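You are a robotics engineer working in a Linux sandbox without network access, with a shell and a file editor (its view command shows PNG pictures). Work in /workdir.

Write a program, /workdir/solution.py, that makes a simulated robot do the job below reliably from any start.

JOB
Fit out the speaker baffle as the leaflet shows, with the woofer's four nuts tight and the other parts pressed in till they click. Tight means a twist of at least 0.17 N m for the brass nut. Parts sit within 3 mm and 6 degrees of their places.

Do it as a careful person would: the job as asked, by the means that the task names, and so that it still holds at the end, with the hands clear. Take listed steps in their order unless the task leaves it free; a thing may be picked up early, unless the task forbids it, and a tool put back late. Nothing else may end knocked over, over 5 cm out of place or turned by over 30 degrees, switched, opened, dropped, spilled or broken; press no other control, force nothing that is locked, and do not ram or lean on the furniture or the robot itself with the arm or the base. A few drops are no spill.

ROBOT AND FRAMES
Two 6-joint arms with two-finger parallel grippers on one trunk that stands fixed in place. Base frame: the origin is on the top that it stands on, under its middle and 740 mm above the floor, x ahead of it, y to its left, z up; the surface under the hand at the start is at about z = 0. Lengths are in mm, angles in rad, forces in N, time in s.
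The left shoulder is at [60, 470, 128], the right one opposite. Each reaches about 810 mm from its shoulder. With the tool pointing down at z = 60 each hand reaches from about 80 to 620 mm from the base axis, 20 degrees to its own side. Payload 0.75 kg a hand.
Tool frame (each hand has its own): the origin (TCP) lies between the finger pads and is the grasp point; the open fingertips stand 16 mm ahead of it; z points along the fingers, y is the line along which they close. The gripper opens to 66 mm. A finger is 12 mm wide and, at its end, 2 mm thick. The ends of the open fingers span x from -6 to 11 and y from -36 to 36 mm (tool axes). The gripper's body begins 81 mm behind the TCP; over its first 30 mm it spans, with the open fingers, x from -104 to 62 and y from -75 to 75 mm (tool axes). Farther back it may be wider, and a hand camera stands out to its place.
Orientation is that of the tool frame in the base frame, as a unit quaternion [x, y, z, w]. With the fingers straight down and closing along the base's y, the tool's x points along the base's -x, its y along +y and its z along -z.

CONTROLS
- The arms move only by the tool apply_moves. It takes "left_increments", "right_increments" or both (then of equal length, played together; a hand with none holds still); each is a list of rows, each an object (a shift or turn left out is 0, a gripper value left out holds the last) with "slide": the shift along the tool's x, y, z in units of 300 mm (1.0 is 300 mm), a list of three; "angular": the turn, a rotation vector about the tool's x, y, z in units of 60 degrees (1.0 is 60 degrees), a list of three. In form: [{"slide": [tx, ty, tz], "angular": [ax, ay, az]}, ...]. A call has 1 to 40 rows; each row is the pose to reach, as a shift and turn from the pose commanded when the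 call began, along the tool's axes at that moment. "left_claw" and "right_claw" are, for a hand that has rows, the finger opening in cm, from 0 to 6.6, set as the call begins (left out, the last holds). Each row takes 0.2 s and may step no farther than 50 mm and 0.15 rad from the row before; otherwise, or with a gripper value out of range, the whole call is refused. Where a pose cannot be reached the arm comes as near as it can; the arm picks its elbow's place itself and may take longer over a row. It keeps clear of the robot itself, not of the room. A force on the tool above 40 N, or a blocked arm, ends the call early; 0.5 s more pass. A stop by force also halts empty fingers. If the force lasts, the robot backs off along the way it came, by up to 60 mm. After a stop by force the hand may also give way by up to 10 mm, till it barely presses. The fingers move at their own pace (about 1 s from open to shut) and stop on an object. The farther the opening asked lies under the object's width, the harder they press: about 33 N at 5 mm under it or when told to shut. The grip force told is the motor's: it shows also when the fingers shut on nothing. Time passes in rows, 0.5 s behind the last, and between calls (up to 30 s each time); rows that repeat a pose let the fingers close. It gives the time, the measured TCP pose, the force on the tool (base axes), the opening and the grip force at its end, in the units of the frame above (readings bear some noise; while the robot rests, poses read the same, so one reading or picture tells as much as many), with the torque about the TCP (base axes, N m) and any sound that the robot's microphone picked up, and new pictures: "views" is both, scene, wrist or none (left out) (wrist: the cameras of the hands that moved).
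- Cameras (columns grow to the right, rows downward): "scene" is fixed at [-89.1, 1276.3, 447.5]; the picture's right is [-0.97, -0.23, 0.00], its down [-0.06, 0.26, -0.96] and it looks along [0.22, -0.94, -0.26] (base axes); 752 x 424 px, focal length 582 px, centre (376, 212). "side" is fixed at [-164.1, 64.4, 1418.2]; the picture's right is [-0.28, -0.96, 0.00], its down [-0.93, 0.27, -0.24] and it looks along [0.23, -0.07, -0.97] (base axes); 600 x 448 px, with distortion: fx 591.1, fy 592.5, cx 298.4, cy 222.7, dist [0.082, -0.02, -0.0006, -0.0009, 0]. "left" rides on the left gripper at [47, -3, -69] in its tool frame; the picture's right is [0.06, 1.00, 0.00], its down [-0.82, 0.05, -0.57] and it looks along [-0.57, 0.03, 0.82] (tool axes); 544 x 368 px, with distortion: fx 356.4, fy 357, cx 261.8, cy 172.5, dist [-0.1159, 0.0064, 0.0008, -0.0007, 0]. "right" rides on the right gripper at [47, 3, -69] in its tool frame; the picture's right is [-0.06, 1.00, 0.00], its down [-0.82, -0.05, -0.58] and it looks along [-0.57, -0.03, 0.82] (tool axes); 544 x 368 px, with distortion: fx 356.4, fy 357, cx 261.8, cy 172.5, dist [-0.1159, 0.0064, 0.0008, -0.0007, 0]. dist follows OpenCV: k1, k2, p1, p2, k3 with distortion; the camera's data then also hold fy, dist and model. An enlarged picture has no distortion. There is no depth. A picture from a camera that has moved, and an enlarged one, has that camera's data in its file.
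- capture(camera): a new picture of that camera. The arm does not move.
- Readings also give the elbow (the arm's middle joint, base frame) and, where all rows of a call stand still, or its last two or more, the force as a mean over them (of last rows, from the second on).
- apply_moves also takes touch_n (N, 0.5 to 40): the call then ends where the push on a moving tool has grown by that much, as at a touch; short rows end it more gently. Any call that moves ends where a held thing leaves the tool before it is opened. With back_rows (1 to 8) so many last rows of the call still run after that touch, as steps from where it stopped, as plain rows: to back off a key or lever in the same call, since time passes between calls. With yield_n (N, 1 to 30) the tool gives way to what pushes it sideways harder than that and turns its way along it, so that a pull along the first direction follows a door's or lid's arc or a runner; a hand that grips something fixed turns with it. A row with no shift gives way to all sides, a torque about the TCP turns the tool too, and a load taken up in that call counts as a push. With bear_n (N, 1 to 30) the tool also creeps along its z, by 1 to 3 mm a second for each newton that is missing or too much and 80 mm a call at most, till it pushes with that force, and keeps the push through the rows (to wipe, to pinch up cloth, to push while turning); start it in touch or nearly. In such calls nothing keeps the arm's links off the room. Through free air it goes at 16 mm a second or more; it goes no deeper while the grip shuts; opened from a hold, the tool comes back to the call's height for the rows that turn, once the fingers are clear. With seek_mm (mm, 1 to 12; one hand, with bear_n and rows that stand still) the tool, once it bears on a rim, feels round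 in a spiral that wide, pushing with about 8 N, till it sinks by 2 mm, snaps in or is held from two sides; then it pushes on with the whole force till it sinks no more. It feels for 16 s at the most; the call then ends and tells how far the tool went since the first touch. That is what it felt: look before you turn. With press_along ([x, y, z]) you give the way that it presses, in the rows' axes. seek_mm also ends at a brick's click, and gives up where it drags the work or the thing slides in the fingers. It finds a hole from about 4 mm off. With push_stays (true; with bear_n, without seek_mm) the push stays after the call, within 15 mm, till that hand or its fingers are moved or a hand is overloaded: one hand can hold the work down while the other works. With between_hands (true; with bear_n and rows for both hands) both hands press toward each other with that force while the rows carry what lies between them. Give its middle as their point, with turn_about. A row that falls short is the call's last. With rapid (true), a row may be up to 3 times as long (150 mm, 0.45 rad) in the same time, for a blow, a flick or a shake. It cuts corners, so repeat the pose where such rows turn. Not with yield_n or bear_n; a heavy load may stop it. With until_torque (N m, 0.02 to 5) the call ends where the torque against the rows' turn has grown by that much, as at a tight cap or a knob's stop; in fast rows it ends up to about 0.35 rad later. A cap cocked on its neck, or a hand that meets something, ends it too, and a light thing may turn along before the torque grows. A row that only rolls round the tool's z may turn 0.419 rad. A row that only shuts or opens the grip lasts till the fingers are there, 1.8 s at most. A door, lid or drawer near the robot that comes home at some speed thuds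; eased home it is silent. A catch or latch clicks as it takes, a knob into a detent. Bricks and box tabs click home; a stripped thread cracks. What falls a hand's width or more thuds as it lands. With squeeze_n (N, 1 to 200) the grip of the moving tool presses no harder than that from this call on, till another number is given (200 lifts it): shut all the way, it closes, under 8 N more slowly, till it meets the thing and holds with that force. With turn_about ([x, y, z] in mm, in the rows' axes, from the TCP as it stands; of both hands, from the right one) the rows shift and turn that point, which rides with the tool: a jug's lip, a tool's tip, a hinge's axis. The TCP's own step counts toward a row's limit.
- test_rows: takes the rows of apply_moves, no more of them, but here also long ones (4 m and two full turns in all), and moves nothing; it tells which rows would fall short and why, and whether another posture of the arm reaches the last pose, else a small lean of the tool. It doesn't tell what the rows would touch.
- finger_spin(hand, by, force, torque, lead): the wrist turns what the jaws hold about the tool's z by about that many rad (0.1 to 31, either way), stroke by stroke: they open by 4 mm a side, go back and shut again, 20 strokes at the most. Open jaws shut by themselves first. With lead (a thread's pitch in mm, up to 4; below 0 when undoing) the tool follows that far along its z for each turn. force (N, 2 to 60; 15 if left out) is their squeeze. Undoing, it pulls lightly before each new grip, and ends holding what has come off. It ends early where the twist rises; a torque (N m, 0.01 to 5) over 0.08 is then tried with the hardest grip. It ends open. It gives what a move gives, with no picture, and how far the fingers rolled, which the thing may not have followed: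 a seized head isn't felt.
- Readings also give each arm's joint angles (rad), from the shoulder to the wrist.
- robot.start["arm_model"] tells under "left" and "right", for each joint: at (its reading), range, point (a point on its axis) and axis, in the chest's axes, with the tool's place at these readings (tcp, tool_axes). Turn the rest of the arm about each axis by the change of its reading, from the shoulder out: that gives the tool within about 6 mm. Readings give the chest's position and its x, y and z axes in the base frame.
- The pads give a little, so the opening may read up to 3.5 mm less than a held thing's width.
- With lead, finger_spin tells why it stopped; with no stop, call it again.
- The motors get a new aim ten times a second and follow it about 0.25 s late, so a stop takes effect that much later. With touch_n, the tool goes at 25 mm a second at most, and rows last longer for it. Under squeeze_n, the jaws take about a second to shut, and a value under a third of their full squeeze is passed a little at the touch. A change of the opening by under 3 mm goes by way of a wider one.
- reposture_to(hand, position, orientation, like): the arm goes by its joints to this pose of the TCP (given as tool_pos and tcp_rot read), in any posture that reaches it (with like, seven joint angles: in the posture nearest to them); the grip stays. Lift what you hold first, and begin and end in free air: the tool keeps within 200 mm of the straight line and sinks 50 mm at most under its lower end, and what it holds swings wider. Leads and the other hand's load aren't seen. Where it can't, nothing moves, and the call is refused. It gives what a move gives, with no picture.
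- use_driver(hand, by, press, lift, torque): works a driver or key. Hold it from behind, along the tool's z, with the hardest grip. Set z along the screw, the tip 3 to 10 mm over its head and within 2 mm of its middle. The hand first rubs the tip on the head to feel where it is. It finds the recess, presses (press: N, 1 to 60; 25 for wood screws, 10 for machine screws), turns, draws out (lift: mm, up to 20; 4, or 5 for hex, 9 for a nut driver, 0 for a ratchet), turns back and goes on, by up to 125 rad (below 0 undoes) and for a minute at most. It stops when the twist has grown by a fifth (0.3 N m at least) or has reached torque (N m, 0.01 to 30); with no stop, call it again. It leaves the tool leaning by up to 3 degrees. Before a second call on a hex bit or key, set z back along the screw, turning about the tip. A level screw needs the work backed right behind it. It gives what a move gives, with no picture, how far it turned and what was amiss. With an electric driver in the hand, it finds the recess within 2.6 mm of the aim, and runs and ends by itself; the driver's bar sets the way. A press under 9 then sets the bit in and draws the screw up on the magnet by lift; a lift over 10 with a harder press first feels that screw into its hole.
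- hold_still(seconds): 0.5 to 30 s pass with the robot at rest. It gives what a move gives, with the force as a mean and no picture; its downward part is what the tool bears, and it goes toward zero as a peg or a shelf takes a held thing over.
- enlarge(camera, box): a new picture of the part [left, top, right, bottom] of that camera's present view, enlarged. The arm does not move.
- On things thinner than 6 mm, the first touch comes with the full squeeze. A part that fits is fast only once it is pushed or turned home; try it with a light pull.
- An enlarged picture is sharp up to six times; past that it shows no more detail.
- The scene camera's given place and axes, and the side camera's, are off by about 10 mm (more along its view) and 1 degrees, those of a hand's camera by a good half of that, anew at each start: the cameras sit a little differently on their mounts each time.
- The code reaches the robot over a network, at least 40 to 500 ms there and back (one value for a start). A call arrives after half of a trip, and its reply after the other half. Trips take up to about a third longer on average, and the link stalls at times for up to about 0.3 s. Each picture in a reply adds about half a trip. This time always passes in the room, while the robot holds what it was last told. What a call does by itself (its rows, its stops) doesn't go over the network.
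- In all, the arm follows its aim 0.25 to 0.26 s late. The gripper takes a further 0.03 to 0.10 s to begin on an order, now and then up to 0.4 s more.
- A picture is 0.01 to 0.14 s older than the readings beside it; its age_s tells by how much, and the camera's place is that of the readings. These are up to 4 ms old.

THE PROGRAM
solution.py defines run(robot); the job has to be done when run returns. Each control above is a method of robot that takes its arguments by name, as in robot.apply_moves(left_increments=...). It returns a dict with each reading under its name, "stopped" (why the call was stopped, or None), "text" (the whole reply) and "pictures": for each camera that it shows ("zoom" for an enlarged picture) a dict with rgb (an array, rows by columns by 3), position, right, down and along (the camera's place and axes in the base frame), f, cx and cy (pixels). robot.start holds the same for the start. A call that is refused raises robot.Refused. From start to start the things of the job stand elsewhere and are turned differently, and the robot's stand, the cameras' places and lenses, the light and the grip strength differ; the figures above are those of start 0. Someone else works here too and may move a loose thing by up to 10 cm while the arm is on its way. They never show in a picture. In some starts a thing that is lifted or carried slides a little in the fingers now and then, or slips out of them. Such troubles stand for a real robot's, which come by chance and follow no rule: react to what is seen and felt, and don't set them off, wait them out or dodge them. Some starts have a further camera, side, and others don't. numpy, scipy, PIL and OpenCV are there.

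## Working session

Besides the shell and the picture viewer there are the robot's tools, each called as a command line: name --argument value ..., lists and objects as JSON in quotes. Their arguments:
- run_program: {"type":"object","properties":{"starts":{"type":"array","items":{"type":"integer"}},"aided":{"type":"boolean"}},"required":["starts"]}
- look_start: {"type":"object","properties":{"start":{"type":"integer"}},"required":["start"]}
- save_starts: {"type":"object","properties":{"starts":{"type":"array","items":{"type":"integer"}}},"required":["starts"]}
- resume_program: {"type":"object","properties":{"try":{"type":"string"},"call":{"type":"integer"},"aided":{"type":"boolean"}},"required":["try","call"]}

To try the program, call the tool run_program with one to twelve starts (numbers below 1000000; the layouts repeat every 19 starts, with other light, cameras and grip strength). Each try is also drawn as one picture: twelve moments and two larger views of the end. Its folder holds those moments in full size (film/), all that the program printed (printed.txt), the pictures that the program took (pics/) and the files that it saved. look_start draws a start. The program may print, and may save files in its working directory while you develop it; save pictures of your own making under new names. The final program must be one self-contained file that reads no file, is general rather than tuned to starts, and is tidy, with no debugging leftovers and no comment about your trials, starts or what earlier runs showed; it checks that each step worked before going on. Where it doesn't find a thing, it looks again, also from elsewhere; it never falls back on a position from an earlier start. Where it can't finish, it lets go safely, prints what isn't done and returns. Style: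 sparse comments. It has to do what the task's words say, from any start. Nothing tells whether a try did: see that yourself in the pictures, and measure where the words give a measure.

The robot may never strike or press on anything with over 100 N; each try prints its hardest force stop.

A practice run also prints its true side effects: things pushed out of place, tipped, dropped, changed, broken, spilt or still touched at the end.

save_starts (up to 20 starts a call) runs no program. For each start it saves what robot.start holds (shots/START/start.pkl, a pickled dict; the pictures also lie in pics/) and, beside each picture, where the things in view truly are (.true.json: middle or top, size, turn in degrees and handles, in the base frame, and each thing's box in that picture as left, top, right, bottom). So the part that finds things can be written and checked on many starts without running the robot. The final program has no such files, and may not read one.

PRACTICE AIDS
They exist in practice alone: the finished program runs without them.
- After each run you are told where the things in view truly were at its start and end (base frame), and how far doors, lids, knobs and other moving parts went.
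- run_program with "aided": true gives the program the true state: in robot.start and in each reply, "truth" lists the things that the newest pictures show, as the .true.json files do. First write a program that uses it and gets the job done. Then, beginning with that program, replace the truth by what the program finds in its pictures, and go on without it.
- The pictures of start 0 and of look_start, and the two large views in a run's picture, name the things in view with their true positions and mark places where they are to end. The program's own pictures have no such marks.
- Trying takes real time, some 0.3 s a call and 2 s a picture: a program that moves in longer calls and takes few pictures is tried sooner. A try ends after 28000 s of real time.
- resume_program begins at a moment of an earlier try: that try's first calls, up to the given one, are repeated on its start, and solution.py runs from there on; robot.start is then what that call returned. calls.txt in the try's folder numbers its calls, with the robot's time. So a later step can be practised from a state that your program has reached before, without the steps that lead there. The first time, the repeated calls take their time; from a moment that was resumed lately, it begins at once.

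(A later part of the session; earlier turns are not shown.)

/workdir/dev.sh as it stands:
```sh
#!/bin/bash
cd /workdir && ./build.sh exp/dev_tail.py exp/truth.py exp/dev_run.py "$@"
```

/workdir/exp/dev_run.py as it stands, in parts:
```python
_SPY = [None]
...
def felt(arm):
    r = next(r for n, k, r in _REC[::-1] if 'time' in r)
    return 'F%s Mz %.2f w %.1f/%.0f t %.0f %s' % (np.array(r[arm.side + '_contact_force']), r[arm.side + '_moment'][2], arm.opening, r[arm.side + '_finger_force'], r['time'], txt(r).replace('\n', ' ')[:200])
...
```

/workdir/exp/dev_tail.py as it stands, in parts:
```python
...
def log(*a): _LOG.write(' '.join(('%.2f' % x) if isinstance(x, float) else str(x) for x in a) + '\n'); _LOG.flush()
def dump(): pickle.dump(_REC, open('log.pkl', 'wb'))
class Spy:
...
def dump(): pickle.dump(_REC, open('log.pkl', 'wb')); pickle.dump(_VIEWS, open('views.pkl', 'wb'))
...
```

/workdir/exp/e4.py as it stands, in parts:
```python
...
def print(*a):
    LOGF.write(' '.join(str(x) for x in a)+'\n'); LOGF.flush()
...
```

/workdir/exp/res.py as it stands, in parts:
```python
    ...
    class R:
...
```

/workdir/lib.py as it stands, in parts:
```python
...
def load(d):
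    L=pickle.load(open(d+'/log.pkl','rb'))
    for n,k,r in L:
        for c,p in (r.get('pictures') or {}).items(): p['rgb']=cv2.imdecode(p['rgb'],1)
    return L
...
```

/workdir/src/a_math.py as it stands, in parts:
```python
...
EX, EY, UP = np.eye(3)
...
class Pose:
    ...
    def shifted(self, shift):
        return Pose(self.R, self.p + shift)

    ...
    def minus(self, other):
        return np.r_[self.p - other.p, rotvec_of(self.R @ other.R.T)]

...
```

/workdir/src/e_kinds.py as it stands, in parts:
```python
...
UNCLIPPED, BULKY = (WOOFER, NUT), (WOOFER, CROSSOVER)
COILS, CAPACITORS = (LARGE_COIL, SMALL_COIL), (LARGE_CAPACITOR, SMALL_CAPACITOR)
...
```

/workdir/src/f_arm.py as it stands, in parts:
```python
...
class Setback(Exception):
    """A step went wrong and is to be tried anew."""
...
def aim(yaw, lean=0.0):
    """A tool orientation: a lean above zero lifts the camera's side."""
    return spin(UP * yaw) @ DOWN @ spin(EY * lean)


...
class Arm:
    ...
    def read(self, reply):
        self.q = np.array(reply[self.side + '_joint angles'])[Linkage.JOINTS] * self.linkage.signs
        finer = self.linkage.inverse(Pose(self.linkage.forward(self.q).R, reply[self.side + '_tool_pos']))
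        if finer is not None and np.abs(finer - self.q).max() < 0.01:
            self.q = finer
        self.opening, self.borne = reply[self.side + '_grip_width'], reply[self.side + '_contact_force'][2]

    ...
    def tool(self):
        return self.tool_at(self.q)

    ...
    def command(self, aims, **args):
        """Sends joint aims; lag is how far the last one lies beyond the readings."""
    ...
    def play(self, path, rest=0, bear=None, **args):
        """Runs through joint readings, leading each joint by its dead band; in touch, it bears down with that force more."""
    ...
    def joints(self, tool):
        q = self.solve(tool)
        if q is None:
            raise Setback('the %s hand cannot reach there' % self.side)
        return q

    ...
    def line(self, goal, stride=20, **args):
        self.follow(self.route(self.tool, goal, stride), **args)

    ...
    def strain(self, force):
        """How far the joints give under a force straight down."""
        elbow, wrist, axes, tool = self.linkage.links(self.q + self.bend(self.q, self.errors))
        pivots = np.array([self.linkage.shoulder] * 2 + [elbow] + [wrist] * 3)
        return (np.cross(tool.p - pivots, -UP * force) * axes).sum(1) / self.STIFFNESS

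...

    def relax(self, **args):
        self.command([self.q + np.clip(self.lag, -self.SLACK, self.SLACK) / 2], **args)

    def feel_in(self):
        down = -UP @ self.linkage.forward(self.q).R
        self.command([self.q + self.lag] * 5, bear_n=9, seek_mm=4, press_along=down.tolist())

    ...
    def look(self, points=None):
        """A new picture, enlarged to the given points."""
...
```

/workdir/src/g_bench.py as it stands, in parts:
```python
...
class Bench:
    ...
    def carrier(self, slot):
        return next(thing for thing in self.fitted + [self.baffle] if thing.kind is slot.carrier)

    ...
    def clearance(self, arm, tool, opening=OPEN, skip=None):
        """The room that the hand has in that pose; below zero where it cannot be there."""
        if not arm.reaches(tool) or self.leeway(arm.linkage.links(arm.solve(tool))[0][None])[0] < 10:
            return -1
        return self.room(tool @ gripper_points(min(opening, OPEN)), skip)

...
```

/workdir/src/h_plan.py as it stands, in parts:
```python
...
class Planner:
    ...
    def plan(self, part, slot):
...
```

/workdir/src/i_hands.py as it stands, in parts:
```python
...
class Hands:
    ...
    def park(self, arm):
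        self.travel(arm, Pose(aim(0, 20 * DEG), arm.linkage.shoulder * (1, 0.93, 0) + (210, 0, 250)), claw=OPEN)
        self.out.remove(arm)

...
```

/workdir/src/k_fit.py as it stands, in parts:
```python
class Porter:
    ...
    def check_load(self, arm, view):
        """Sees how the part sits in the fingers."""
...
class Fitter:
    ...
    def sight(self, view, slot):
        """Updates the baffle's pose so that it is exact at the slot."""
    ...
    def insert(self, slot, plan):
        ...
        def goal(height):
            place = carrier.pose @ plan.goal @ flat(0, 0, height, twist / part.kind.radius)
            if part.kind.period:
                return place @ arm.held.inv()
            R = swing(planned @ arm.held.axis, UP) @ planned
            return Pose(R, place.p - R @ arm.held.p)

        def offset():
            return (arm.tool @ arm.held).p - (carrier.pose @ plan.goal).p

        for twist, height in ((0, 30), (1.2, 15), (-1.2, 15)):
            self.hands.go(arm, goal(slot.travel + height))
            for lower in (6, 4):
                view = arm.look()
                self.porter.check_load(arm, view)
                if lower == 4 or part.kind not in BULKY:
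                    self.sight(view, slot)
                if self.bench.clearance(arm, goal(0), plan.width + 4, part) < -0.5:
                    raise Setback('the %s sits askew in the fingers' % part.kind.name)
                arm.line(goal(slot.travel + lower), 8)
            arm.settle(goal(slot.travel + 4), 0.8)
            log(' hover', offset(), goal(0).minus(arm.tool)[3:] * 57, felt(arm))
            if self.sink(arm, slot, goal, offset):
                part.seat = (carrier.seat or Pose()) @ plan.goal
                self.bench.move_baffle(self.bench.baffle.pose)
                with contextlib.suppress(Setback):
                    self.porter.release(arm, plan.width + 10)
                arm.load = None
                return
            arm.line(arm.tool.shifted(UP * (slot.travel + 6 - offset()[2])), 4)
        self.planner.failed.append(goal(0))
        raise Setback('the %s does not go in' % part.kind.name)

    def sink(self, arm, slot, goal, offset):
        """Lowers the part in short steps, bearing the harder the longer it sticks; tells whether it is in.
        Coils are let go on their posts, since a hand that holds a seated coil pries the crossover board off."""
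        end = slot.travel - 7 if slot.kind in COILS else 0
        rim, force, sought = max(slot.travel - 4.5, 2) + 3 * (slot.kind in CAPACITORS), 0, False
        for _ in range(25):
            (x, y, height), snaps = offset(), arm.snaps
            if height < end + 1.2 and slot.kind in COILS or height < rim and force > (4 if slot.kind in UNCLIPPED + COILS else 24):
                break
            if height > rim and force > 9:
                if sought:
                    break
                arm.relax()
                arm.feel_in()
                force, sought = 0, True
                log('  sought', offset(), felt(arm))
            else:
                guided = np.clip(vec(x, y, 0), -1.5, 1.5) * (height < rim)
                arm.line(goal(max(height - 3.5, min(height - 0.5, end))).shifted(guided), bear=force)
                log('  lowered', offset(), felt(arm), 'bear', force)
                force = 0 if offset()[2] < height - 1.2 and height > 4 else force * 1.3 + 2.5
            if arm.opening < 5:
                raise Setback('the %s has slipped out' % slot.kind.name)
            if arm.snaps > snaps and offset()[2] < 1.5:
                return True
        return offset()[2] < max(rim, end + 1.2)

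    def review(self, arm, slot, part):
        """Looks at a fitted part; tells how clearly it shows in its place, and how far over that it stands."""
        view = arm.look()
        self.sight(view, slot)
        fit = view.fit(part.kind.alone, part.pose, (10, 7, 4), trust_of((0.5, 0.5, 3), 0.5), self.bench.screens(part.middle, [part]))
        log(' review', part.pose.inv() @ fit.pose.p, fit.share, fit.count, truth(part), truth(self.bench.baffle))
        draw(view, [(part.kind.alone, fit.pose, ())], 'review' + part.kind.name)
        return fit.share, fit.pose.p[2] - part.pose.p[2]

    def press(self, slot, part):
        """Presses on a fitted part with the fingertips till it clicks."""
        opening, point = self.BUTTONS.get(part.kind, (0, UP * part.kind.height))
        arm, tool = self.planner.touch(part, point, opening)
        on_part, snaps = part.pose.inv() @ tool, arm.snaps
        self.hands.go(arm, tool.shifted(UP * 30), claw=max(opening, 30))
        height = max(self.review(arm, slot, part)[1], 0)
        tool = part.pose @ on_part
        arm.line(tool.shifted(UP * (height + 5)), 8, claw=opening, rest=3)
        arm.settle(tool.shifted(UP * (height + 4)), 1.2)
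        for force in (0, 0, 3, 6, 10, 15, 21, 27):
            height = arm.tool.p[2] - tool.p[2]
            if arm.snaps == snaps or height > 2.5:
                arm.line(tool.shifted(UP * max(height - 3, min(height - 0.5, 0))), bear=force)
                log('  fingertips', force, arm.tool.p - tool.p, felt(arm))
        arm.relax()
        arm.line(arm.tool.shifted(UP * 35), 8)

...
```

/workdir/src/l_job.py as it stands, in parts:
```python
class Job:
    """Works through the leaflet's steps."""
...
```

```bash
cd /workdir; cat src/j_scout.py
```

```text
def distinct(poses, count, angle=0.3):
    """The first few poses that are turned unlike each other."""
    chosen = []
    for pose in poses:
        if len(chosen) < count and all(norm(pose.minus(other)[3:]) > angle for other in chosen):
            chosen.append(pose)
    return chosen


class Mosaic:
    """Views of the bench laid over each other, without the things that are known."""

    CELL, HALF = 3, 210

    def __init__(self, views, bench):
        self.views, self.centre = views, bench.board.pose.p + UP * 22
        steps = np.arange(-self.HALF, self.HALF + 1) * self.CELL
        self.grid = self.centre + np.stack(np.broadcast_arrays(steps, steps[:, None], 0), -1)
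        self.allowed = bench.holds(self.grid.reshape(-1, 3)).reshape(self.grid.shape[:2])
        self.layers, self.masks = [], []
        for view in views:
            colours, seen = view.plan(np.log(view.rgb.astype(np.float32) + 12), self.centre, self.HALF, self.CELL)
            slant = np.linalg.norm((self.grid - view.pose.p)[..., :2], axis=2) / (view.pose.p[2] - 22)
            seen = cv2.erode(np.float32(seen & (slant < 1.2) & self.allowed), np.ones((3, 3)))
            free = np.dstack([seen] * 3)
            usual = cv2.blur(colours * free, (45, 45)) / (cv2.blur(free, (45, 45)) + 1e-4)
            gx, gy = cv2.Sobel(colours, -1, 1, 0) / 8, cv2.Sobel(colours, -1, 0, 1) / 8
            scale = (gx * gx + gy * gy).sum(2) + 0.015
            layer = np.dstack([colours - usual, (gy * gy - gx * gx).sum(2) / scale, -2 * (gx * gy).sum(2) / scale, seen])
            self.layers.append((seen > 0, (layer * np.exp(-2 * slant ** 2)[..., None])[seen > 0].astype(np.float16)))
            self.masks.append(np.uint8(seen))
        for x, y, r, z0, z1 in bench.fixtures.rods:
            self.hide(np.vstack([vec(x, y, z) + COMPASS * (r + 5) for z in (z0, min(z1, 170))]))
        for box in bench.tubs.blocks:
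            self.hide(bench.board.pose @ np.array(list(itertools.product(*zip(box[:3], box[3:])))))
        self.hide(bench.leaflet.pose @ np.array([(x, -4, z) for x in (-214, 214) for z in (0, 200)]))

    def hide(self, points):
        for view, mask in zip(self.views, self.masks):
            hull = cv2.convexHull((cast(points, view.pose.p, self.centre) / self.CELL + self.HALF).round().astype(np.int32))
            cv2.fillConvexPoly(mask, hull, 0)
            cv2.polylines(mask, [hull], True, 0, 3)

    def leads(self, kind):
        """Places that have that kind's colour and outline; the likeliest first."""
        total = np.zeros((*self.allowed.shape, 6), np.float32)
        for (seen, layer), mask in zip(self.layers, self.masks):
            total[seen] += layer * mask[seen][:, None]
        mean = total[..., :5] / (total[..., 5:] + 0.1)
        size, ridges, score = kind.size / self.CELL, cv2.GaussianBlur(mean[..., 3:], (0, 0), 0.6), 0
        for R in attitudes(kind):
            stencil = stencil_of(kind.rough, resting(kind, R, 0, 0, 0), vec(1, 2, 3000), UP * 22, round(size * 1.3) + 2, self.CELL)
            score = np.maximum(score, sum(cv2.filter2D(ridges[..., i], -1, stencil[..., i]) for i in (0, 1)) / -stencil[..., 2].sum())
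        score *= np.clip(cv2.GaussianBlur(mean[..., :3] @ np.float32(kind.tint), (0, 0), size * 0.3) + 0.4, 0, 1) * self.allowed
        peaks = np.argwhere((score == cv2.dilate(score, np.ones((round(size + 5) | 1,) * 2))) & (score > 0.02))
        return sorted(((self.grid[y, x], score[y, x] * 0.15) for y, x in peaks), key=lambda lead: -lead[1])


class Scout:
    """Finds the things on the bench with the hands' cameras."""

    FACE = np.array([(x, y, PANEL) for x in range(-150, 151, 20) for y in range(-85, 86, 17) if math.hypot(x + 82, y) > 56])
    PLAINEST_FIRST = (WOOFER, CROSSOVER, LARGE_COIL, SMALL_COIL, TWEETER, NUT, LARGE_CAPACITOR, RESISTOR, SMALL_CAPACITOR, PORT)

    def __init__(self, hands):
        self.hands, self.arms, self.bench = hands, hands.arms, hands.bench
        self.false_leads, self.dropped = [], False

    def spot_baffle(self, view, near=None):
        """The baffle's pose as this view shows it, or None."""
        centre = (near @ (UP * PANEL)) if near else view.ground(view.centre - (0, 50), BOARD_TOP + PANEL)[0]
        yaws = near.yaw + np.arange(-9, 10, 3) * DEG if near else np.arange(0, 360, 4) * DEG
        poses = slide([view], BAFFLE, [flat(*centre[:2], BOARD_TOP, yaw) for yaw in yaws], centre, 120 if near else 260, 4)
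        fits = [view.fit(self.bench.assembly, pose, (16, 10, 6, 4, 3), trust_of(25, 4)) for pose in poses[:4]]
        fit = max(fits, key=merit)
        red, green, blue = view.colours(fit.pose @ self.FACE).T
        tan = (red - blue > 0.4) & (red > green) & (red - green < 0.55)
        return fit if fit.share > 0.55 and fit.count > 160 and tan.sum() > max(15, len(tan) / 4) else None

    def find_baffle(self):
        shots = [Shot(arm, arm.q, arm.picture()) for arm in self.arms]
        strip = np.array(list(itertools.product(range(160, 441, 20), range(-400, 401, 20), [BOARD_TOP + PANEL])))
        for heights in ((380, 330), (300,), ()):
            fits = [fit for arm, q, picture in shots if (fit := self.spot_baffle(arm.view(picture, q)))]
            if fits:
                pose = max(fits, key=merit).pose
                self.bench.baffle = Thing(BAFFLE, flat(*pose.p[:2], BOARD_TOP, pose.yaw))
                self.bench.lay_board(flat(*pose.p[:2], 0, -math.pi / 2))
                return
            if heights:
                shots = [shot for arm, tools in self.hands.coverage(strip, 1, heights).items() for shot in self.hands.shoot(arm, tools)]
        raise Setback('the baffle was not found')

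    def find_baffle_again(self):
        baffle = self.bench.baffle
        for arm in sorted(self.arms, key=lambda arm: arm not in self.hands.out):
            for tool in self.hands.circle(arm, baffle.pose @ (UP * PANEL)):
                for _, q, picture in self.hands.shoot(arm, [tool]):
                    view = arm.view(picture, q)
                    if fit := self.spot_baffle(view, baffle.pose) or self.spot_baffle(view):
                        x, y, _ = view.ground(view.pixels(fit.pose.p), BOARD_TOP)[0]
                        log(' baffle again', vec(x, y, BOARD_TOP) - baffle.pose.p, fit.share, fit.count, truth(baffle))
                        return self.bench.move_baffle(flat(x, y, BOARD_TOP, fit.pose.yaw))

    def place_of(self, thing, views, reach):
        """The pose of the board or the leaflet, from a guess."""
        poses = [thing.pose.nudged(vec(0, 0, 0, 0, 0, turn * DEG)) for turn in np.arange(-12, 12.1, 1.5)]
        pose = slide(views, thing.kind, poses, thing.pose.p + UP * 6, reach, 4)[0]
        others = [(BAFFLE.shape, self.bench.baffle.pose)]
        for spans in ((10, 6), (5, 4)):
            fits = [view.fit(thing.kind.alone, pose, spans, trust_of((4, 4, 1), (0.1, 0.1, 0.5)), others) for view in views]
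            pose = consensus(pose, fits, trust_of((5, 5, 0.001), (0.001, 0.001, 1)))
        log(thing.kind.name, pose.p, pose.yaw / DEG, sum(fit.share * fit.count for fit in fits) / sum(fit.count for fit in fits))
        return pose if sum((fit.share - 0.45) * fit.count for fit in fits) > 0 else thing.pose

    def match(self, views, kind, point):
        """The part of that kind that best explains the views near a point, and how well."""
        cage = point + COMPASS * (kind.size * 0.7 + 8)
        views = sorted(views, key=lambda view: norm((view.pose.p - point) * (1.6, 1.6, 1)) / (view.sees(view.pixels(cage)).mean() + 0.01) ** 2)
        views = [view for view in views[:3] if view.sees(view.pixels(cage)).mean() > 0.6]
        if not views:
            return None, 0
        poses = [resting(kind, R, *point[:2], self.bench.ground(point)) for R in attitudes(kind) if R[2, 2] > -0.5]
        poses = slide(views, kind, poses, poses[0] @ (UP * kind.height / 2), 14 + kind.size / 2, 1.5 if kind.size < 40 else 2.5)
        best, others = (None, 0, -math.inf), self.bench.screens(point, [])
        for pose in distinct(poses, 7):
            fits = [view.fit([(kind.rough, Pose())], pose, (6, 4, 3), trust_of(4, 4), others) for view in views]
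            share = sum(fit.share * fit.count for fit in fits) / max(sum(fit.count for fit in fits), 1)
            if (total := sum(merit(fit) for fit in fits)) > best[2]:
                best = Thing(kind, consensus(pose, fits, trust_of((9, 9, 0.5), (0.3, 0.3, 5)))), share, total
        return best[:2]

    def recognise(self, view, part, reach):
        """The fit of a part near where it is thought to be, whichever way it lies."""
        kind, middle = part.kind, part.middle
        heights = np.array([self.bench.ground(middle + step * (kind.size + 6)) for step in COMPASS])
        turns = list(attitudes(kind, 2.5)) if kind.size < 40 else [spin(UP * (part.pose.yaw + turn * DEG)) for turn in range(-6, 7, 3)]
        families = [([resting(kind, R, *middle[:2], ground) for R in turns], 0.4, 1.0) for ground in set(heights)]
        if np.ptp(heights) and kind.size < 40:
            ledge = unit(np.cross(heights @ COMPASS, UP))
            families.append(([resting(kind, spin(ledge * lean * DEG) @ R, *middle[:2], heights.min())
                              for R in turns if R[2, 2] > 0.9 for lean in range(12, 37, 6)], 3, 0.9))
        others, rated = self.bench.screens(middle, [part]), []
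        for poses, play, odds in families:
            for pose in distinct(slide([view], kind, poses, middle, reach, max(0.8, kind.size / 40)), 10, 0.3 if odds == 1 else 0.08):
                fit = view.fit(kind.alone, pose, (12, 8, 5, 4), trust_of((6, 6, 0.7), (play, play, 8)), others)
                sunk = -BOARD.shape.distance(self.bench.board.pose.inv() @ fit.pose @ kind.shape.points).min()
                rated.append((merit(fit) * odds * (1 if pose.tilt < 1 else 0.85) * (1 if sunk < 3 else 0.5), fit))
        fit = max(rated, key=lambda r: r[0])[1]
        log(' recognise', kind.name, 'moved', Thing(kind, fit.pose).middle - middle, 'foot', fit.pose.p, 'tilt', fit.pose.tilt / DEG, fit.share, fit.count)
        draw(view, [(kind.alone, fit.pose, others)], 'see' + kind.name)
        return fit

    def missing(self):
        wanted = [slot.kind for slot in STEPS]
        for part in self.bench.parts:
            wanted.remove(part.kind)
        return wanted

    def identify(self, views, kinds, doubt=0.0):
        """Adds the parts of these kinds that the views show."""
        bench, mosaic = self.bench, Mosaic(views, self.bench)
        for thing in bench.parts + ([] if self.dropped else [bench.baffle]):
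            mosaic.hide(thing.pose @ thing.kind.shape.points)
        for kind in [kind for kind in self.PLAINEST_FIRST if kind in kinds]:
            found = []
            for point, score in mosaic.leads(kind)[:kinds.count(kind) + (2 if kind.size > 40 else 6 if kind is PORT else 4)]:
                part, share = self.match(views, kind, point)
                if part and share > 0.38:
                    x, y, _ = bench.board.pose.inv() @ part.middle
                    on_label = x < -290 and abs(y + 113) < 9
                    misled = sum(other is kind and norm(place - part.middle) < 20 for other, place in self.false_leads)
                    found.append((share + 1.5 * score - 0.2 * (on_label and kind is RESISTOR) - 0.25 * misled, part))
            log(' candidates', kind.name, [(round(m, 2), p.middle.round().tolist(), round(p.pose.tilt / DEG)) for m, p in sorted(found, key=lambda f: -f[0])][:kinds.count(kind) + 2])
            for rating, part in sorted(found, key=lambda f: -f[0]):
                apart = all(other.kind.shape.distance(other.pose.inv() @ part.middle[None])[0] > 3 for other in bench.things)
                if rating > 0.6 + doubt and apart and kind in self.missing():
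                    bench.parts.append(part)
                    mosaic.hide(part.pose @ kind.shape.points)

    def sweep(self, points, heights):
        poses = self.hands.coverage(points, 2, heights)
        arms = sorted(self.arms, key=lambda arm: arm not in self.hands.out)
        return [arm.view(picture, q) for arm in arms for _, q, picture in self.hands.shoot(arm, poses[arm])]

    def find_again(self, part):
        """Forgets a part that is not where it should be, and looks around that place."""
        self.bench.parts.remove(part)
        self.false_leads.append((part.kind, part.middle))
        area = self.bench.area(14)
        near = area[np.linalg.norm((area - part.middle)[:, :2], axis=1) < 125]
        if len(near) and (views := self.sweep(near, (300, 340))):
            self.identify(views, [part.kind], 0.1)

    def find_rest(self, heights):
        """Looks over the whole bench anew."""
        views = self.sweep(self.bench.area(20), heights)
        self.bench.parts = self.bench.fitted
        self.identify(views, self.missing())

    def survey(self):
        """Calibrates the arms on the baffle and finds the things."""
        self.find_baffle()
        baffle, shots, sights = self.bench.baffle, [], []
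        for arm, tools in self.hands.coverage(self.bench.area(20), 2, (380, 320)).items():
            own = self.hands.shoot(arm, tools + self.hands.circle(arm, baffle.pose @ vec(-10, 0, PANEL)))
            arm.find_fingers([shot.picture for shot in own] + [arm.lens])
            for _, q, picture in own:
                view = arm.view(picture, q)
                if view.sees(view.pixels(baffle.pose @ self.FACE)).mean() > 0.35 and (fit := self.spot_baffle(view, baffle.pose)):
                    sights.append(sight_of(arm, q, view, fit))
            shots += own
        log('sights', [s.arm.side[0] for s in sights], 'shots', [s.arm.side[0] for s in shots])
        if any(sum(sight.arm is arm for sight in sights) < 2 for arm in self.arms):
            raise Setback('the baffle was seen too seldom')
        baffle.pose = calibrate(self.arms, sights, baffle.pose)
        views = [arm.view(picture, q) for arm, q, picture in shots]
        self.bench.lay_board(self.place_of(self.bench.board, views, 140))
        self.bench.leaflet.pose = self.place_of(self.bench.leaflet, views, 80)
        self.identify(views, self.missing())
```

```bash
cd /workdir; cp -r src /tmp/src_bak3; python3 - <<'E'
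import re
p='src/f_arm.py'; s=open(p).read()
s=s.replace('''    def relax(self, **args):''','''    def descend(self, goal, guided):
        """Creeps down over the goal and yields the force that it meets; it steers till it is at the guided height."""
        friction, met = [], 0
        for _ in range(50):
            height = self.tool.p[2] - goal.p[2]
            here = self.joints(goal.shifted(UP * height))
            step = self.strain(3.5) if met > 3 else self.joints(goal.shifted(UP * (height - 1.5))) - here
            free = height > guided and met < 3
            if self.command([self.q + self.lag + step + 0.3 * free * (here - self.q)])['stopped']:
                raise Setback('the %s hand was stopped' % self.side)
            friction += [self.borne] * (free or not friction)
            met = self.borne - np.median(friction)
            log('  crept', self.tool.p - goal.p, 'met', met, felt(self))
            yield met
            if self.borne > 32:
                return

    def relax(self, **args):''')
open(p,'w').write(s)
p='src/k_fit.py'; s=open(p).read()
a=s.index('            for lower in (6, 4):'); b=s.index('            log(\' hover\'')
s=s[:a]+'''            for close in (False, True):
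                if close:
                    arm.line(goal(slot.travel + 11), 8)
                view = arm.look()
                self.porter.check_load(arm, view)
                if close or part.kind not in BULKY:
                    self.sight(view, slot)
                if self.bench.clearance(arm, goal(0), plan.width + 4, part) < -0.5:
                    raise Setback('the %s sits askew in the fingers' % part.kind.name)
'''+s[b:]
s=s.replace("if self.sink(arm, slot, goal, offset):","if self.sink(arm, slot, goal(0)):")
s=s.replace('''        def offset():
            return (arm.tool @ arm.held).p - (carrier.pose @ plan.goal).p

''','')
s=s.replace("log(' hover', offset(), goal(0).minus(arm.tool)[3:] * 57, felt(arm))","log(' hover', arm.tool.p - goal(0).p, goal(0).minus(arm.tool)[3:] * 57, felt(arm))")
s=s.replace("            arm.line(arm.tool.shifted(UP * (slot.travel + 6 - offset()[2])), 4)\n","            arm.relax()\n            arm.line(arm.tool.shifted(UP * (goal(slot.travel + 6).p - arm.tool.p)), 4)\n")
a=s.index('    def sink('); b=s.index('    def review(')
s=s[:a]+'''    def sink(self, arm, slot, goal):
        """Lowers the part till it rests or clicks, feeling for the hole if it stands on the rim; tells whether it is in.
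        Coils are let go on their posts, since a hand that holds a seated coil pries the crossover board off."""
        end = slot.travel - 6 if slot.kind in COILS else -3
        rim = max(slot.travel - 4.5, 2) + 3 * (slot.kind in CAPACITORS)
        most, snaps, sought = 4 if slot.kind in UNCLIPPED + COILS else 24, arm.snaps, False
        for force in arm.descend(goal, slot.travel):
            height = arm.tool.p[2] - goal.p[2]
            if arm.opening < 5:
                raise Setback('the %s has slipped out' % slot.kind.name)
            if height < end or height < rim and force > most or height < 1.5 and arm.snaps > snaps:
                return True
            if height > rim and force > 11:
                if sought:
                    return False
                arm.relax()
                arm.feel_in()
                sought = True
                log('  sought', arm.tool.p - goal.p, felt(arm))
        return height < rim

'''+s[b:]
a=s.index('        arm.line(tool.shifted(UP * (height + 5)), 8, claw=opening'); b=s.index('        arm.relax()\n        arm.line(arm.tool.shifted(UP * 35), 8)')
s=s[:a]+'''        arm.line(tool.shifted(UP * (height + 11)), 8, claw=opening, rest=3)
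        for force in arm.descend(tool, height + 2):
            if force > 26 or arm.tool.p[2] < tool.p[2] + (2.5 if arm.snaps > snaps else -6):
                break
'''+s[b:]
open(p,'w').write(s)
E
sed -n '/def insert/,/def screw/p' src/k_fit.py; cat tmp/h1.py; ./dev.sh
```

```text
    def insert(self, slot, plan):
        """Puts the held part into its slot and lets go of it."""
        arm, part, carrier = plan.arm, plan.arm.load, self.bench.carrier(slot)
        planned = (carrier.pose @ plan.goal @ plan.grasp).R

        def goal(height):
            place = carrier.pose @ plan.goal @ flat(0, 0, height, twist / part.kind.radius)
            if part.kind.period:
                return place @ arm.held.inv()
            R = swing(planned @ arm.held.axis, UP) @ planned
            return Pose(R, place.p - R @ arm.held.p)

        for twist, height in ((0, 30), (1.2, 15), (-1.2, 15)):
            self.hands.go(arm, goal(slot.travel + height))
            for close in (False, True):
                if close:
                    arm.line(goal(slot.travel + 11), 8)
                view = arm.look()
                self.porter.check_load(arm, view)
                if close or part.kind not in BULKY:
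                    self.sight(view, slot)
                if self.bench.clearance(arm, goal(0), plan.width + 4, part) < -0.5:
                    raise Setback('the %s sits askew in the fingers' % part.kind.name)
            log(' hover', arm.tool.p - goal(0).p, goal(0).minus(arm.tool)[3:] * 57, felt(arm))
            if self.sink(arm, slot, goal(0)):
                part.seat = (carrier.seat or Pose()) @ plan.goal
                self.bench.move_baffle(self.bench.baffle.pose)
                with contextlib.suppress(Setback):
                    self.porter.release(arm, plan.width + 10)
                arm.load = None
                return
            arm.relax()
            arm.line(arm.tool.shifted(UP * (goal(slot.travel + 6).p - arm.tool.p)), 4)
        self.planner.failed.append(goal(0))
        raise Setback('the %s does not go in' % part.kind.name)

    def sink(self, arm, slot, goal):
        """Lowers the part till it rests or clicks, feeling for the hole if it stands on the rim; tells whether it is in.
        Coils are let go on their posts, since a hand that holds a seated coil pries the crossover board off."""
        end = slot.travel - 6 if slot.kind in COILS else -3
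        rim = max(slot.travel - 4.5, 2) + 3 * (slot.kind in CAPACITORS)
        most, snaps, sought = 4 if slot.kind in UNCLIPPED + COILS else 24, arm.snaps, False
        for force in arm.descend(goal, slot.travel):
            height = arm.tool.p[2] - goal.p[2]
            if arm.opening < 5:
                raise Setback('the %s has slipped out' % slot.kind.name)
            if height < end or height < rim and force > most or height < 1.5 and arm.snaps > snaps:
                return True
            if height > rim and force > 11:
                if sought:
                    return False
                arm.relax()
                arm.feel_in()
                sought = True
                log('  sought', arm.tool.p - goal.p, felt(arm))
        return height < rim

    def review(self, arm, slot, part):
        """Looks at a fitted part; tells how clearly it shows in its place, and how far over that it stands."""
        view = arm.look()
        self.sight(view, slot)
        fit = view.fit(part.kind.alone, part.pose, (10, 7, 4), trust_of((0.5, 0.5, 3), 0.5), self.bench.screens(part.middle, [part]))
        log(' review', part.pose.inv() @ fit.pose.p, fit.share, fit.count, truth(part), truth(self.bench.baffle))
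        draw(view, [(part.kind.alone, fit.pose, ())], 'review' + part.kind.name)
        return fit.share, fit.pose.p[2] - part.pose.p[2]

    def press(self, slot, part):
        """Presses on a fitted part with the fingertips till it clicks."""
        opening, point = self.BUTTONS.get(part.kind, (0, UP * part.kind.height))
        arm, tool = self.planner.touch(part, point, opening)
        on_part, snaps = part.pose.inv() @ tool, arm.snaps
        self.hands.go(arm, tool.shifted(UP * 30), claw=max(opening, 30))
        height = max(self.review(arm, slot, part)[1], 0)
        tool = part.pose @ on_part
        arm.line(tool.shifted(UP * (height + 11)), 8, claw=opening, rest=3)
        for force in arm.descend(tool, height + 2):
            if force > 26 or arm.tool.p[2] < tool.p[2] + (2.5 if arm.snaps > snaps else -6):
                break
        arm.relax()
        arm.line(arm.tool.shifted(UP * 35), 8)

    def screw(self, slot, nut):
import sys,pickle
for d in sys.argv[1:]:
    L=pickle.load(open(d+'/log.pkl','rb')); print(d)
    for i,(n,k,r) in enumerate(L):
        if r.get('heard'):
            s='left' if 'left_increments' in k else 'right'
            print(i,r['time'],n,{a:b for a,b in k.items() if 'incre' not in a},len(k.get(s+'_increments',[])),r['heard'],r[s+'_contact_force'],r[s+'_tool_pos'],r[s+'_grip_width'])
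1938 solution.py
```

```bash
cd /workdir; python3 - <<'E'
p='src/f_arm.py'; s=open(p).read()
s=s.replace('''        friction, met = [], 0
''','''        self.play([0.7 * self.q + 0.3 * self.joints(goal.shifted(UP * (self.tool.p[2] - goal.p[2] - 9)))])
        friction, met = [], 0
''')
open(p,'w').write(s)
E
cat > exp/e11.py <<'E'

def experiment(robot):
    spy = _SPY[0] = Spy(robot)
    job = Job(spy); arm = job.hands.arms[1]; job.hands.park(job.hands.arms[0])
    rng = np.random.default_rng(1); out = []
    for spot in ((380, -95), (240, -90), (320, -290), (300, -20)):
        tool = Pose(aim(0.8), (*spot, 135))
        for name, top in (('a', 11), ('b', 15)) * 5:
            arm.line(tool.shifted(UP * 70 + rng.normal(size=3) * 30 * (1, 1, 0)), 25)
            arm.line(tool.shifted(UP * 30 + rng.normal(size=3) * 1.5), 20, rest=2)
            arm.line(tool.shifted(UP * top), 8)
            trace_ = [np.r_[0, arm.tool.minus(tool)]]
            for f in arm.descend(tool, 0):
                trace_.append(np.r_[f, arm.tool.minus(tool)])
                if trace_[-1][3] < -4: break
            out.append((spot, name, np.array(trace_)))
        pickle.dump(out, open("ramp.pkl", "wb"))
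E
cat > tmp/r3.py <<'E'
import pickle,numpy as np,sys,collections
np.set_printoptions(precision=1,suppress=True,linewidth=170)
for d in sys.argv[1:]:
    O=pickle.load(open(d+'/ramp.pkl','rb')); R=collections.defaultdict(list)
    for spot,name,t in O: R[name].append(t)
    for name,T in R.items():
        at=lambda z: np.array([np.hypot(*t[np.argmax(t[:,3]<z),1:3]) for t in T])
        print(d[-7:],name,'start z',np.percentile([t[0,3] for t in T],[0,50,100]),'start lat',np.percentile(at(99),[50,90,100]),'at0',np.percentile(at(0),[50,90,100]),'at-3',np.percentile(at(-3),[50,90,100]),'steps',np.mean([len(t) for t in T]),'fmax',max(t[:,0].max() for t in T))
E
./dev.sh exp/res.py exp/e11.py
```

```text
2001 solution.py
```

run_program --starts '[0,3]' --aided true

```text
start 0: the program ran to its end; ended at 11 s after 7 calls; force stops 0; side effects: none; picture: runs/018_start0/film.png
truly, at the start (base frame, mm): speaker baffle middle [315.0, 80.0, 29.0], turned -90.0 degrees; woofer middle [375.0, 345.0, 38.0], turned -86.0 degrees; brass nut middle [196.0, 457.0, 10.0], turned -167.0 degrees; brass nut middle [141.0, 351.0, 9.0], turned 54.0 degrees; brass nut middle [258.0, 485.0, 9.0], turned -165.0 degrees; brass nut middle [260.0, 382.0, 18.0], turned -78.0 degrees; tweeter middle [121.0, -329.0, 16.0], turned -14.0 degrees; port tube middle [314.0, -362.0, 33.0], turned -6.0 degrees; crossover board middle [342.0, -140.0, 22.0], turned -90.0 degrees; large coil middle [342.0, -210.0, 20.0], turned -90.0 degrees; small coil middle [250.0, -274.0, 18.0], turned -165.0 degrees; large capacitor middle [357.0, -285.0, 26.0], turned 50.0 degrees; small capacitor middle [439.0, -3.0, 22.0], turned 18.0 degrees; resistor middle [136.0, -248.0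, 8.0], turned 1.0 degrees; speaker board middle [330.0, 80.0, 5.0], turned -90.0 degrees; speaker leaflet middle [580.0, 50.0, 133.0], turned -93.0 degrees
truly, at the end (base frame, mm): speaker baffle middle [315.0, 80.0, 29.0], turned -90.0 degrees; woofer middle [375.0, 345.0, 38.0], turned -86.0 degrees; brass nut middle [196.0, 457.0, 10.0], turned -167.0 degrees; brass nut middle [141.0, 351.0, 9.0], turned 54.0 degrees; brass nut middle [258.0, 485.0, 9.0], turned -165.0 degrees; brass nut middle [260.0, 382.0, 18.0], turned -78.0 degrees; tweeter middle [121.0, -329.0, 16.0], turned -14.0 degrees; port tube middle [314.0, -362.0, 33.0], turned -6.0 degrees; crossover board middle [342.0, -140.0, 22.0], turned -90.0 degrees; large coil middle [342.0, -210.0, 20.0], turned -90.0 degrees; small coil middle [250.0, -274.0, 18.0], turned -165.0 degrees; large capacitor middle [357.0, -285.0, 26.0], turned 50.0 degrees; small capacitor middle [439.0, -3.0, 22.0], turned 18.0 degrees; resistor middle [136.0, -248.0, 8.0], turned 1.0 degrees; speaker board middle [330.0, 80.0, 5.0], turned -90.0 degrees; speaker leaflet middle [580.0, 50.0, 133.0], turned -93.0 degrees
Traceback (most recent call last):
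  File "solution.py", line 1981, in run
    try: experiment(robot); log('END', now())
         ~~~~~~~~~~^^^^^^^
  File "solution.py", line 1997, in experiment
    for f in arm.descend(tool, 0):
             ~~~~~~~~~~~^^^^^^^^^
  File "solution.py", line 810, in descend
    friction += [self.borne] * (free or not friction)
                ~~~~~~~~~~~~~^~~~~~~~~~~~~~~~~~~~~~~~
TypeError: can't multiply sequence by non-int of type 'numpy.bool'

start 3: the program ran to its end; ended at 12 s after 7 calls; force stops 0; side effects: none; picture: runs/018_start3/film.png
truly, at the start (base frame, mm): speaker baffle middle [265.0, 180.0, 29.0], turned -90.0 degrees; woofer middle [325.0, 445.0, 38.0], turned -86.0 degrees; brass nut middle [197.0, 478.0, 18.0], turned -2.0 degrees; brass nut middle [65.0, 607.0, 9.0], turned 178.0 degrees; brass nut middle [389.0, 272.0, 18.0], turned -170.0 degrees; brass nut middle [247.0, 555.0, 18.0], turned 121.0 degrees; tweeter middle [363.0, -115.0, 25.0], turned -90.0 degrees; port tube middle [33.0, -198.0, 33.0], turned -129.0 degrees; crossover board middle [292.0, -40.0, 22.0], turned -90.0 degrees; large coil middle [250.0, -314.0, 11.0], turned 149.0 degrees; small coil middle [302.0, -135.0, 18.0], turned -127.0 degrees; large capacitor middle [245.0, -168.0, 26.0], turned -90.0 degrees; small capacitor middle [192.0, -226.0, 13.0], turned -140.0 degrees; resistor middle [303.0, -184.0, 17.0], turned 159.0 degrees; speaker leaflet middle [534.0, 215.0, 133.0], turned -93.0 degrees; speaker board middle [280.0, 180.0, 5.0], turned -90.0 degrees
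truly, at the end (base frame, mm): speaker baffle middle [265.0, 180.0, 29.0], turned -90.0 degrees; woofer middle [325.0, 445.0, 38.0], turned -86.0 degrees; brass nut middle [197.0, 478.0, 18.0], turned -2.0 degrees; brass nut middle [65.0, 607.0, 9.0], turned 178.0 degrees; brass nut middle [389.0, 272.0, 18.0], turned -170.0 degrees; brass nut middle [247.0, 555.0, 18.0], turned 121.0 degrees; tweeter middle [363.0, -115.0, 25.0], turned -90.0 degrees; port tube middle [33.0, -198.0, 33.0], turned -129.0 degrees; crossover board middle [292.0, -40.0, 22.0], turned -90.0 degrees; large coil middle [250.0, -314.0, 11.0], turned 149.0 degrees; small coil middle [302.0, -135.0, 18.0], turned -127.0 degrees; large capacitor middle [245.0, -168.0, 26.0], turned -90.0 degrees; small capacitor middle [192.0, -226.0, 13.0], turned -140.0 degrees; resistor middle [303.0, -184.0, 17.0], turned 159.0 degrees; blue t-shirt middle [495.0, -314.0, 60.0]; laundry tub middle [485.0, -313.0, 40.0], turned -90.0 degrees
Traceback (most recent call last):
  File "solution.py", line 1981, in run
    try: experiment(robot); log('END', now())
         ~~~~~~~~~~^^^^^^^
  File "solution.py", line 1997, in experiment
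    for f in arm.descend(tool, 0):
             ~~~~~~~~~~~^^^^^^^^^
  File "solution.py", line 810, in descend
    friction += [self.borne] * (free or not friction)
                ~~~~~~~~~~~~~^~~~~~~~~~~~~~~~~~~~~~~~
TypeError: can't multiply sequence by non-int of type 'numpy.bool'
```

```bash
cd /workdir; python3 tmp/r3.py runs/018_start0 runs/018_start3
```

```text
Traceback (most recent call last):
  File "/workdir/tmp/r3.py", line 4, in <module>
    O=pickle.load(open(d+'/ramp.pkl','rb')); R=collections.defaultdict(list)
                  ~~~~^^^^^^^^^^^^^^^^^^^^
FileNotFoundError: [Errno 2] No such file or directory: 'runs/018_start0/ramp.pkl'
```

```bash
cd /workdir; python3 - <<'E'
p='src/f_arm.py'; s=open(p).read()
s=s.replace('''            friction += [self.borne] * (free or not friction)
''','''            if free or not friction:
                friction.append(self.borne)
''')
open(p,'w').write(s)
E
./dev.sh exp/res.py exp/e11.py
```

```text
2002 solution.py
```

run_program --starts '[0,3]' --aided true

```text
start 0: the program ran to its end; ended at 576 s after 614 calls; force stops 0; side effects: none; picture: runs/019_start0/film.png
truly, at the start (base frame, mm): speaker baffle middle [315.0, 80.0, 29.0], turned -90.0 degrees; woofer middle [375.0, 345.0, 38.0], turned -86.0 degrees; brass nut middle [196.0, 457.0, 10.0], turned -167.0 degrees; brass nut middle [141.0, 351.0, 9.0], turned 54.0 degrees; brass nut middle [258.0, 485.0, 9.0], turned -165.0 degrees; brass nut middle [260.0, 382.0, 18.0], turned -78.0 degrees; tweeter middle [121.0, -329.0, 16.0], turned -14.0 degrees; port tube middle [314.0, -362.0, 33.0], turned -6.0 degrees; crossover board middle [342.0, -140.0, 22.0], turned -90.0 degrees; large coil middle [342.0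, -210.0, 20.0], turned -90.0 degrees; small coil middle [250.0, -274.0, 18.0], turned -165.0 degrees; large capacitor middle [357.0, -285.0, 26.0], turned 50.0 degrees; small capacitor middle [439.0, -3.0, 22.0], turned 18.0 degrees; resistor middle [136.0, -248.0, 8.0], turned 1.0 degrees; speaker board middle [330.0, 80.0, 5.0], turned -90.0 degrees; speaker leaflet middle [580.0, 50.0, 133.0], turned -93.0 degrees
truly, at the end (base frame, mm): speaker baffle middle [315.0, 80.0, 29.0], turned -90.0 degrees; woofer middle [375.0, 345.0, 38.0], turned -86.0 degrees; brass nut middle [196.0, 457.0, 10.0], turned -167.0 degrees; brass nut middle [141.0, 351.0, 9.0], turned 54.0 degrees; brass nut middle [258.0, 485.0, 9.0], turned -165.0 degrees; brass nut middle [260.0, 382.0, 18.0], turned -78.0 degrees; tweeter middle [121.0, -329.0, 16.0], turned -14.0 degrees; port tube middle [314.0, -362.0, 33.0], turned -6.0 degrees; crossover board middle [342.0, -140.0, 22.0], turned -90.0 degrees; large coil middle [342.0, -210.0, 20.0], turned -90.0 degrees; small coil middle [250.0, -274.0, 18.0], turned -165.0 degrees; large capacitor middle [357.0, -285.0, 26.0], turned 50.0 degrees; small capacitor middle [439.0, -3.0, 22.0], turned 18.0 degrees; resistor middle [136.0, -248.0, 8.0], turned 1.0 degrees; speaker board middle [330.0, 80.0, 5.0], turned -90.0 degrees; speaker leaflet middle [580.0, 50.0, 133.0], turned -93.0 degrees

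start 3: the program ran to its end; ended at 788 s after 633 calls; force stops 0; side effects: none; picture: runs/019_start3/film.png
truly, at the start (base frame, mm): speaker baffle middle [265.0, 180.0, 29.0], turned -90.0 degrees; woofer middle [325.0, 445.0, 38.0], turned -86.0 degrees; brass nut middle [197.0, 478.0, 18.0], turned -2.0 degrees; brass nut middle [65.0, 607.0, 9.0], turned 178.0 degrees; brass nut middle [389.0, 272.0, 18.0], turned -170.0 degrees; brass nut middle [247.0, 555.0, 18.0], turned 121.0 degrees; tweeter middle [363.0, -115.0, 25.0], turned -90.0 degrees; port tube middle [33.0, -198.0, 33.0], turned -129.0 degrees; crossover board middle [292.0, -40.0, 22.0], turned -90.0 degrees; large coil middle [250.0, -314.0, 11.0], turned 149.0 degrees; small coil middle [302.0, -135.0, 18.0], turned -127.0 degrees; large capacitor middle [245.0, -168.0, 26.0], turned -90.0 degrees; small capacitor middle [192.0, -226.0, 13.0], turned -140.0 degrees; resistor middle [303.0, -184.0, 17.0], turned 159.0 degrees; speaker leaflet middle [534.0, 215.0, 133.0], turned -93.0 degrees; speaker board middle [280.0, 180.0, 5.0], turned -90.0 degrees
truly, at the end (base frame, mm): speaker baffle middle [265.0, 180.0, 29.0], turned -90.0 degrees; woofer middle [325.0, 445.0, 38.0], turned -86.0 degrees; brass nut middle [197.0, 478.0, 18.0], turned -2.0 degrees; brass nut middle [65.0, 607.0, 9.0], turned 178.0 degrees; brass nut middle [389.0, 272.0, 18.0], turned -170.0 degrees; brass nut middle [247.0, 555.0, 18.0], turned 121.0 degrees; tweeter middle [363.0, -115.0, 25.0], turned -90.0 degrees; port tube middle [33.0, -198.0, 33.0], turned -129.0 degrees; crossover board middle [292.0, -40.0, 22.0], turned -90.0 degrees; large coil middle [250.0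, -314.0, 11.0], turned 149.0 degrees; small coil middle [302.0, -135.0, 18.0], turned -127.0 degrees; large capacitor middle [245.0, -168.0, 26.0], turned -90.0 degrees; small capacitor middle [192.0, -226.0, 13.0], turned -140.0 degrees; resistor middle [303.0, -184.0, 17.0], turned 159.0 degrees; speaker board middle [280.0, 180.0, 5.0], turned -90.0 degrees; speaker leaflet middle [534.0, 215.0, 133.0], turned -93.0 degrees
```

```bash
cd /workdir; python3 tmp/r3.py runs/019_start0 runs/019_start3
```

```text
_start0 a start z [ 8.9 11.5 14.9] start lat [1.2 2.3 3.3] at0 [0.6 1.2 1.4] at-3 [0.8 1.5 1.6] steps 10.85 fmax 2.9
_start0 b start z [ 9.6 15.3 17.3] start lat [0.9 2.8 3.9] at0 [0.7 1.1 1.4] at-3 [0.7 1.1 1.5] steps 13.8 fmax 1.7000000000000002
_start3 a start z [ 6.3 11.2 14.2] start lat [1.2 1.9 2.1] at0 [0.7 1.  1.3] at-3 [0.5 0.9 1.2] steps 11.0 fmax 1.7999999999999998
_start3 b start z [11.8 15.2 21.7] start lat [0.9 1.3 1.6] at0 [0.5 0.9 1.1] at-3 [0.4 0.7 0.8] steps 14.6 fmax 2.1
```

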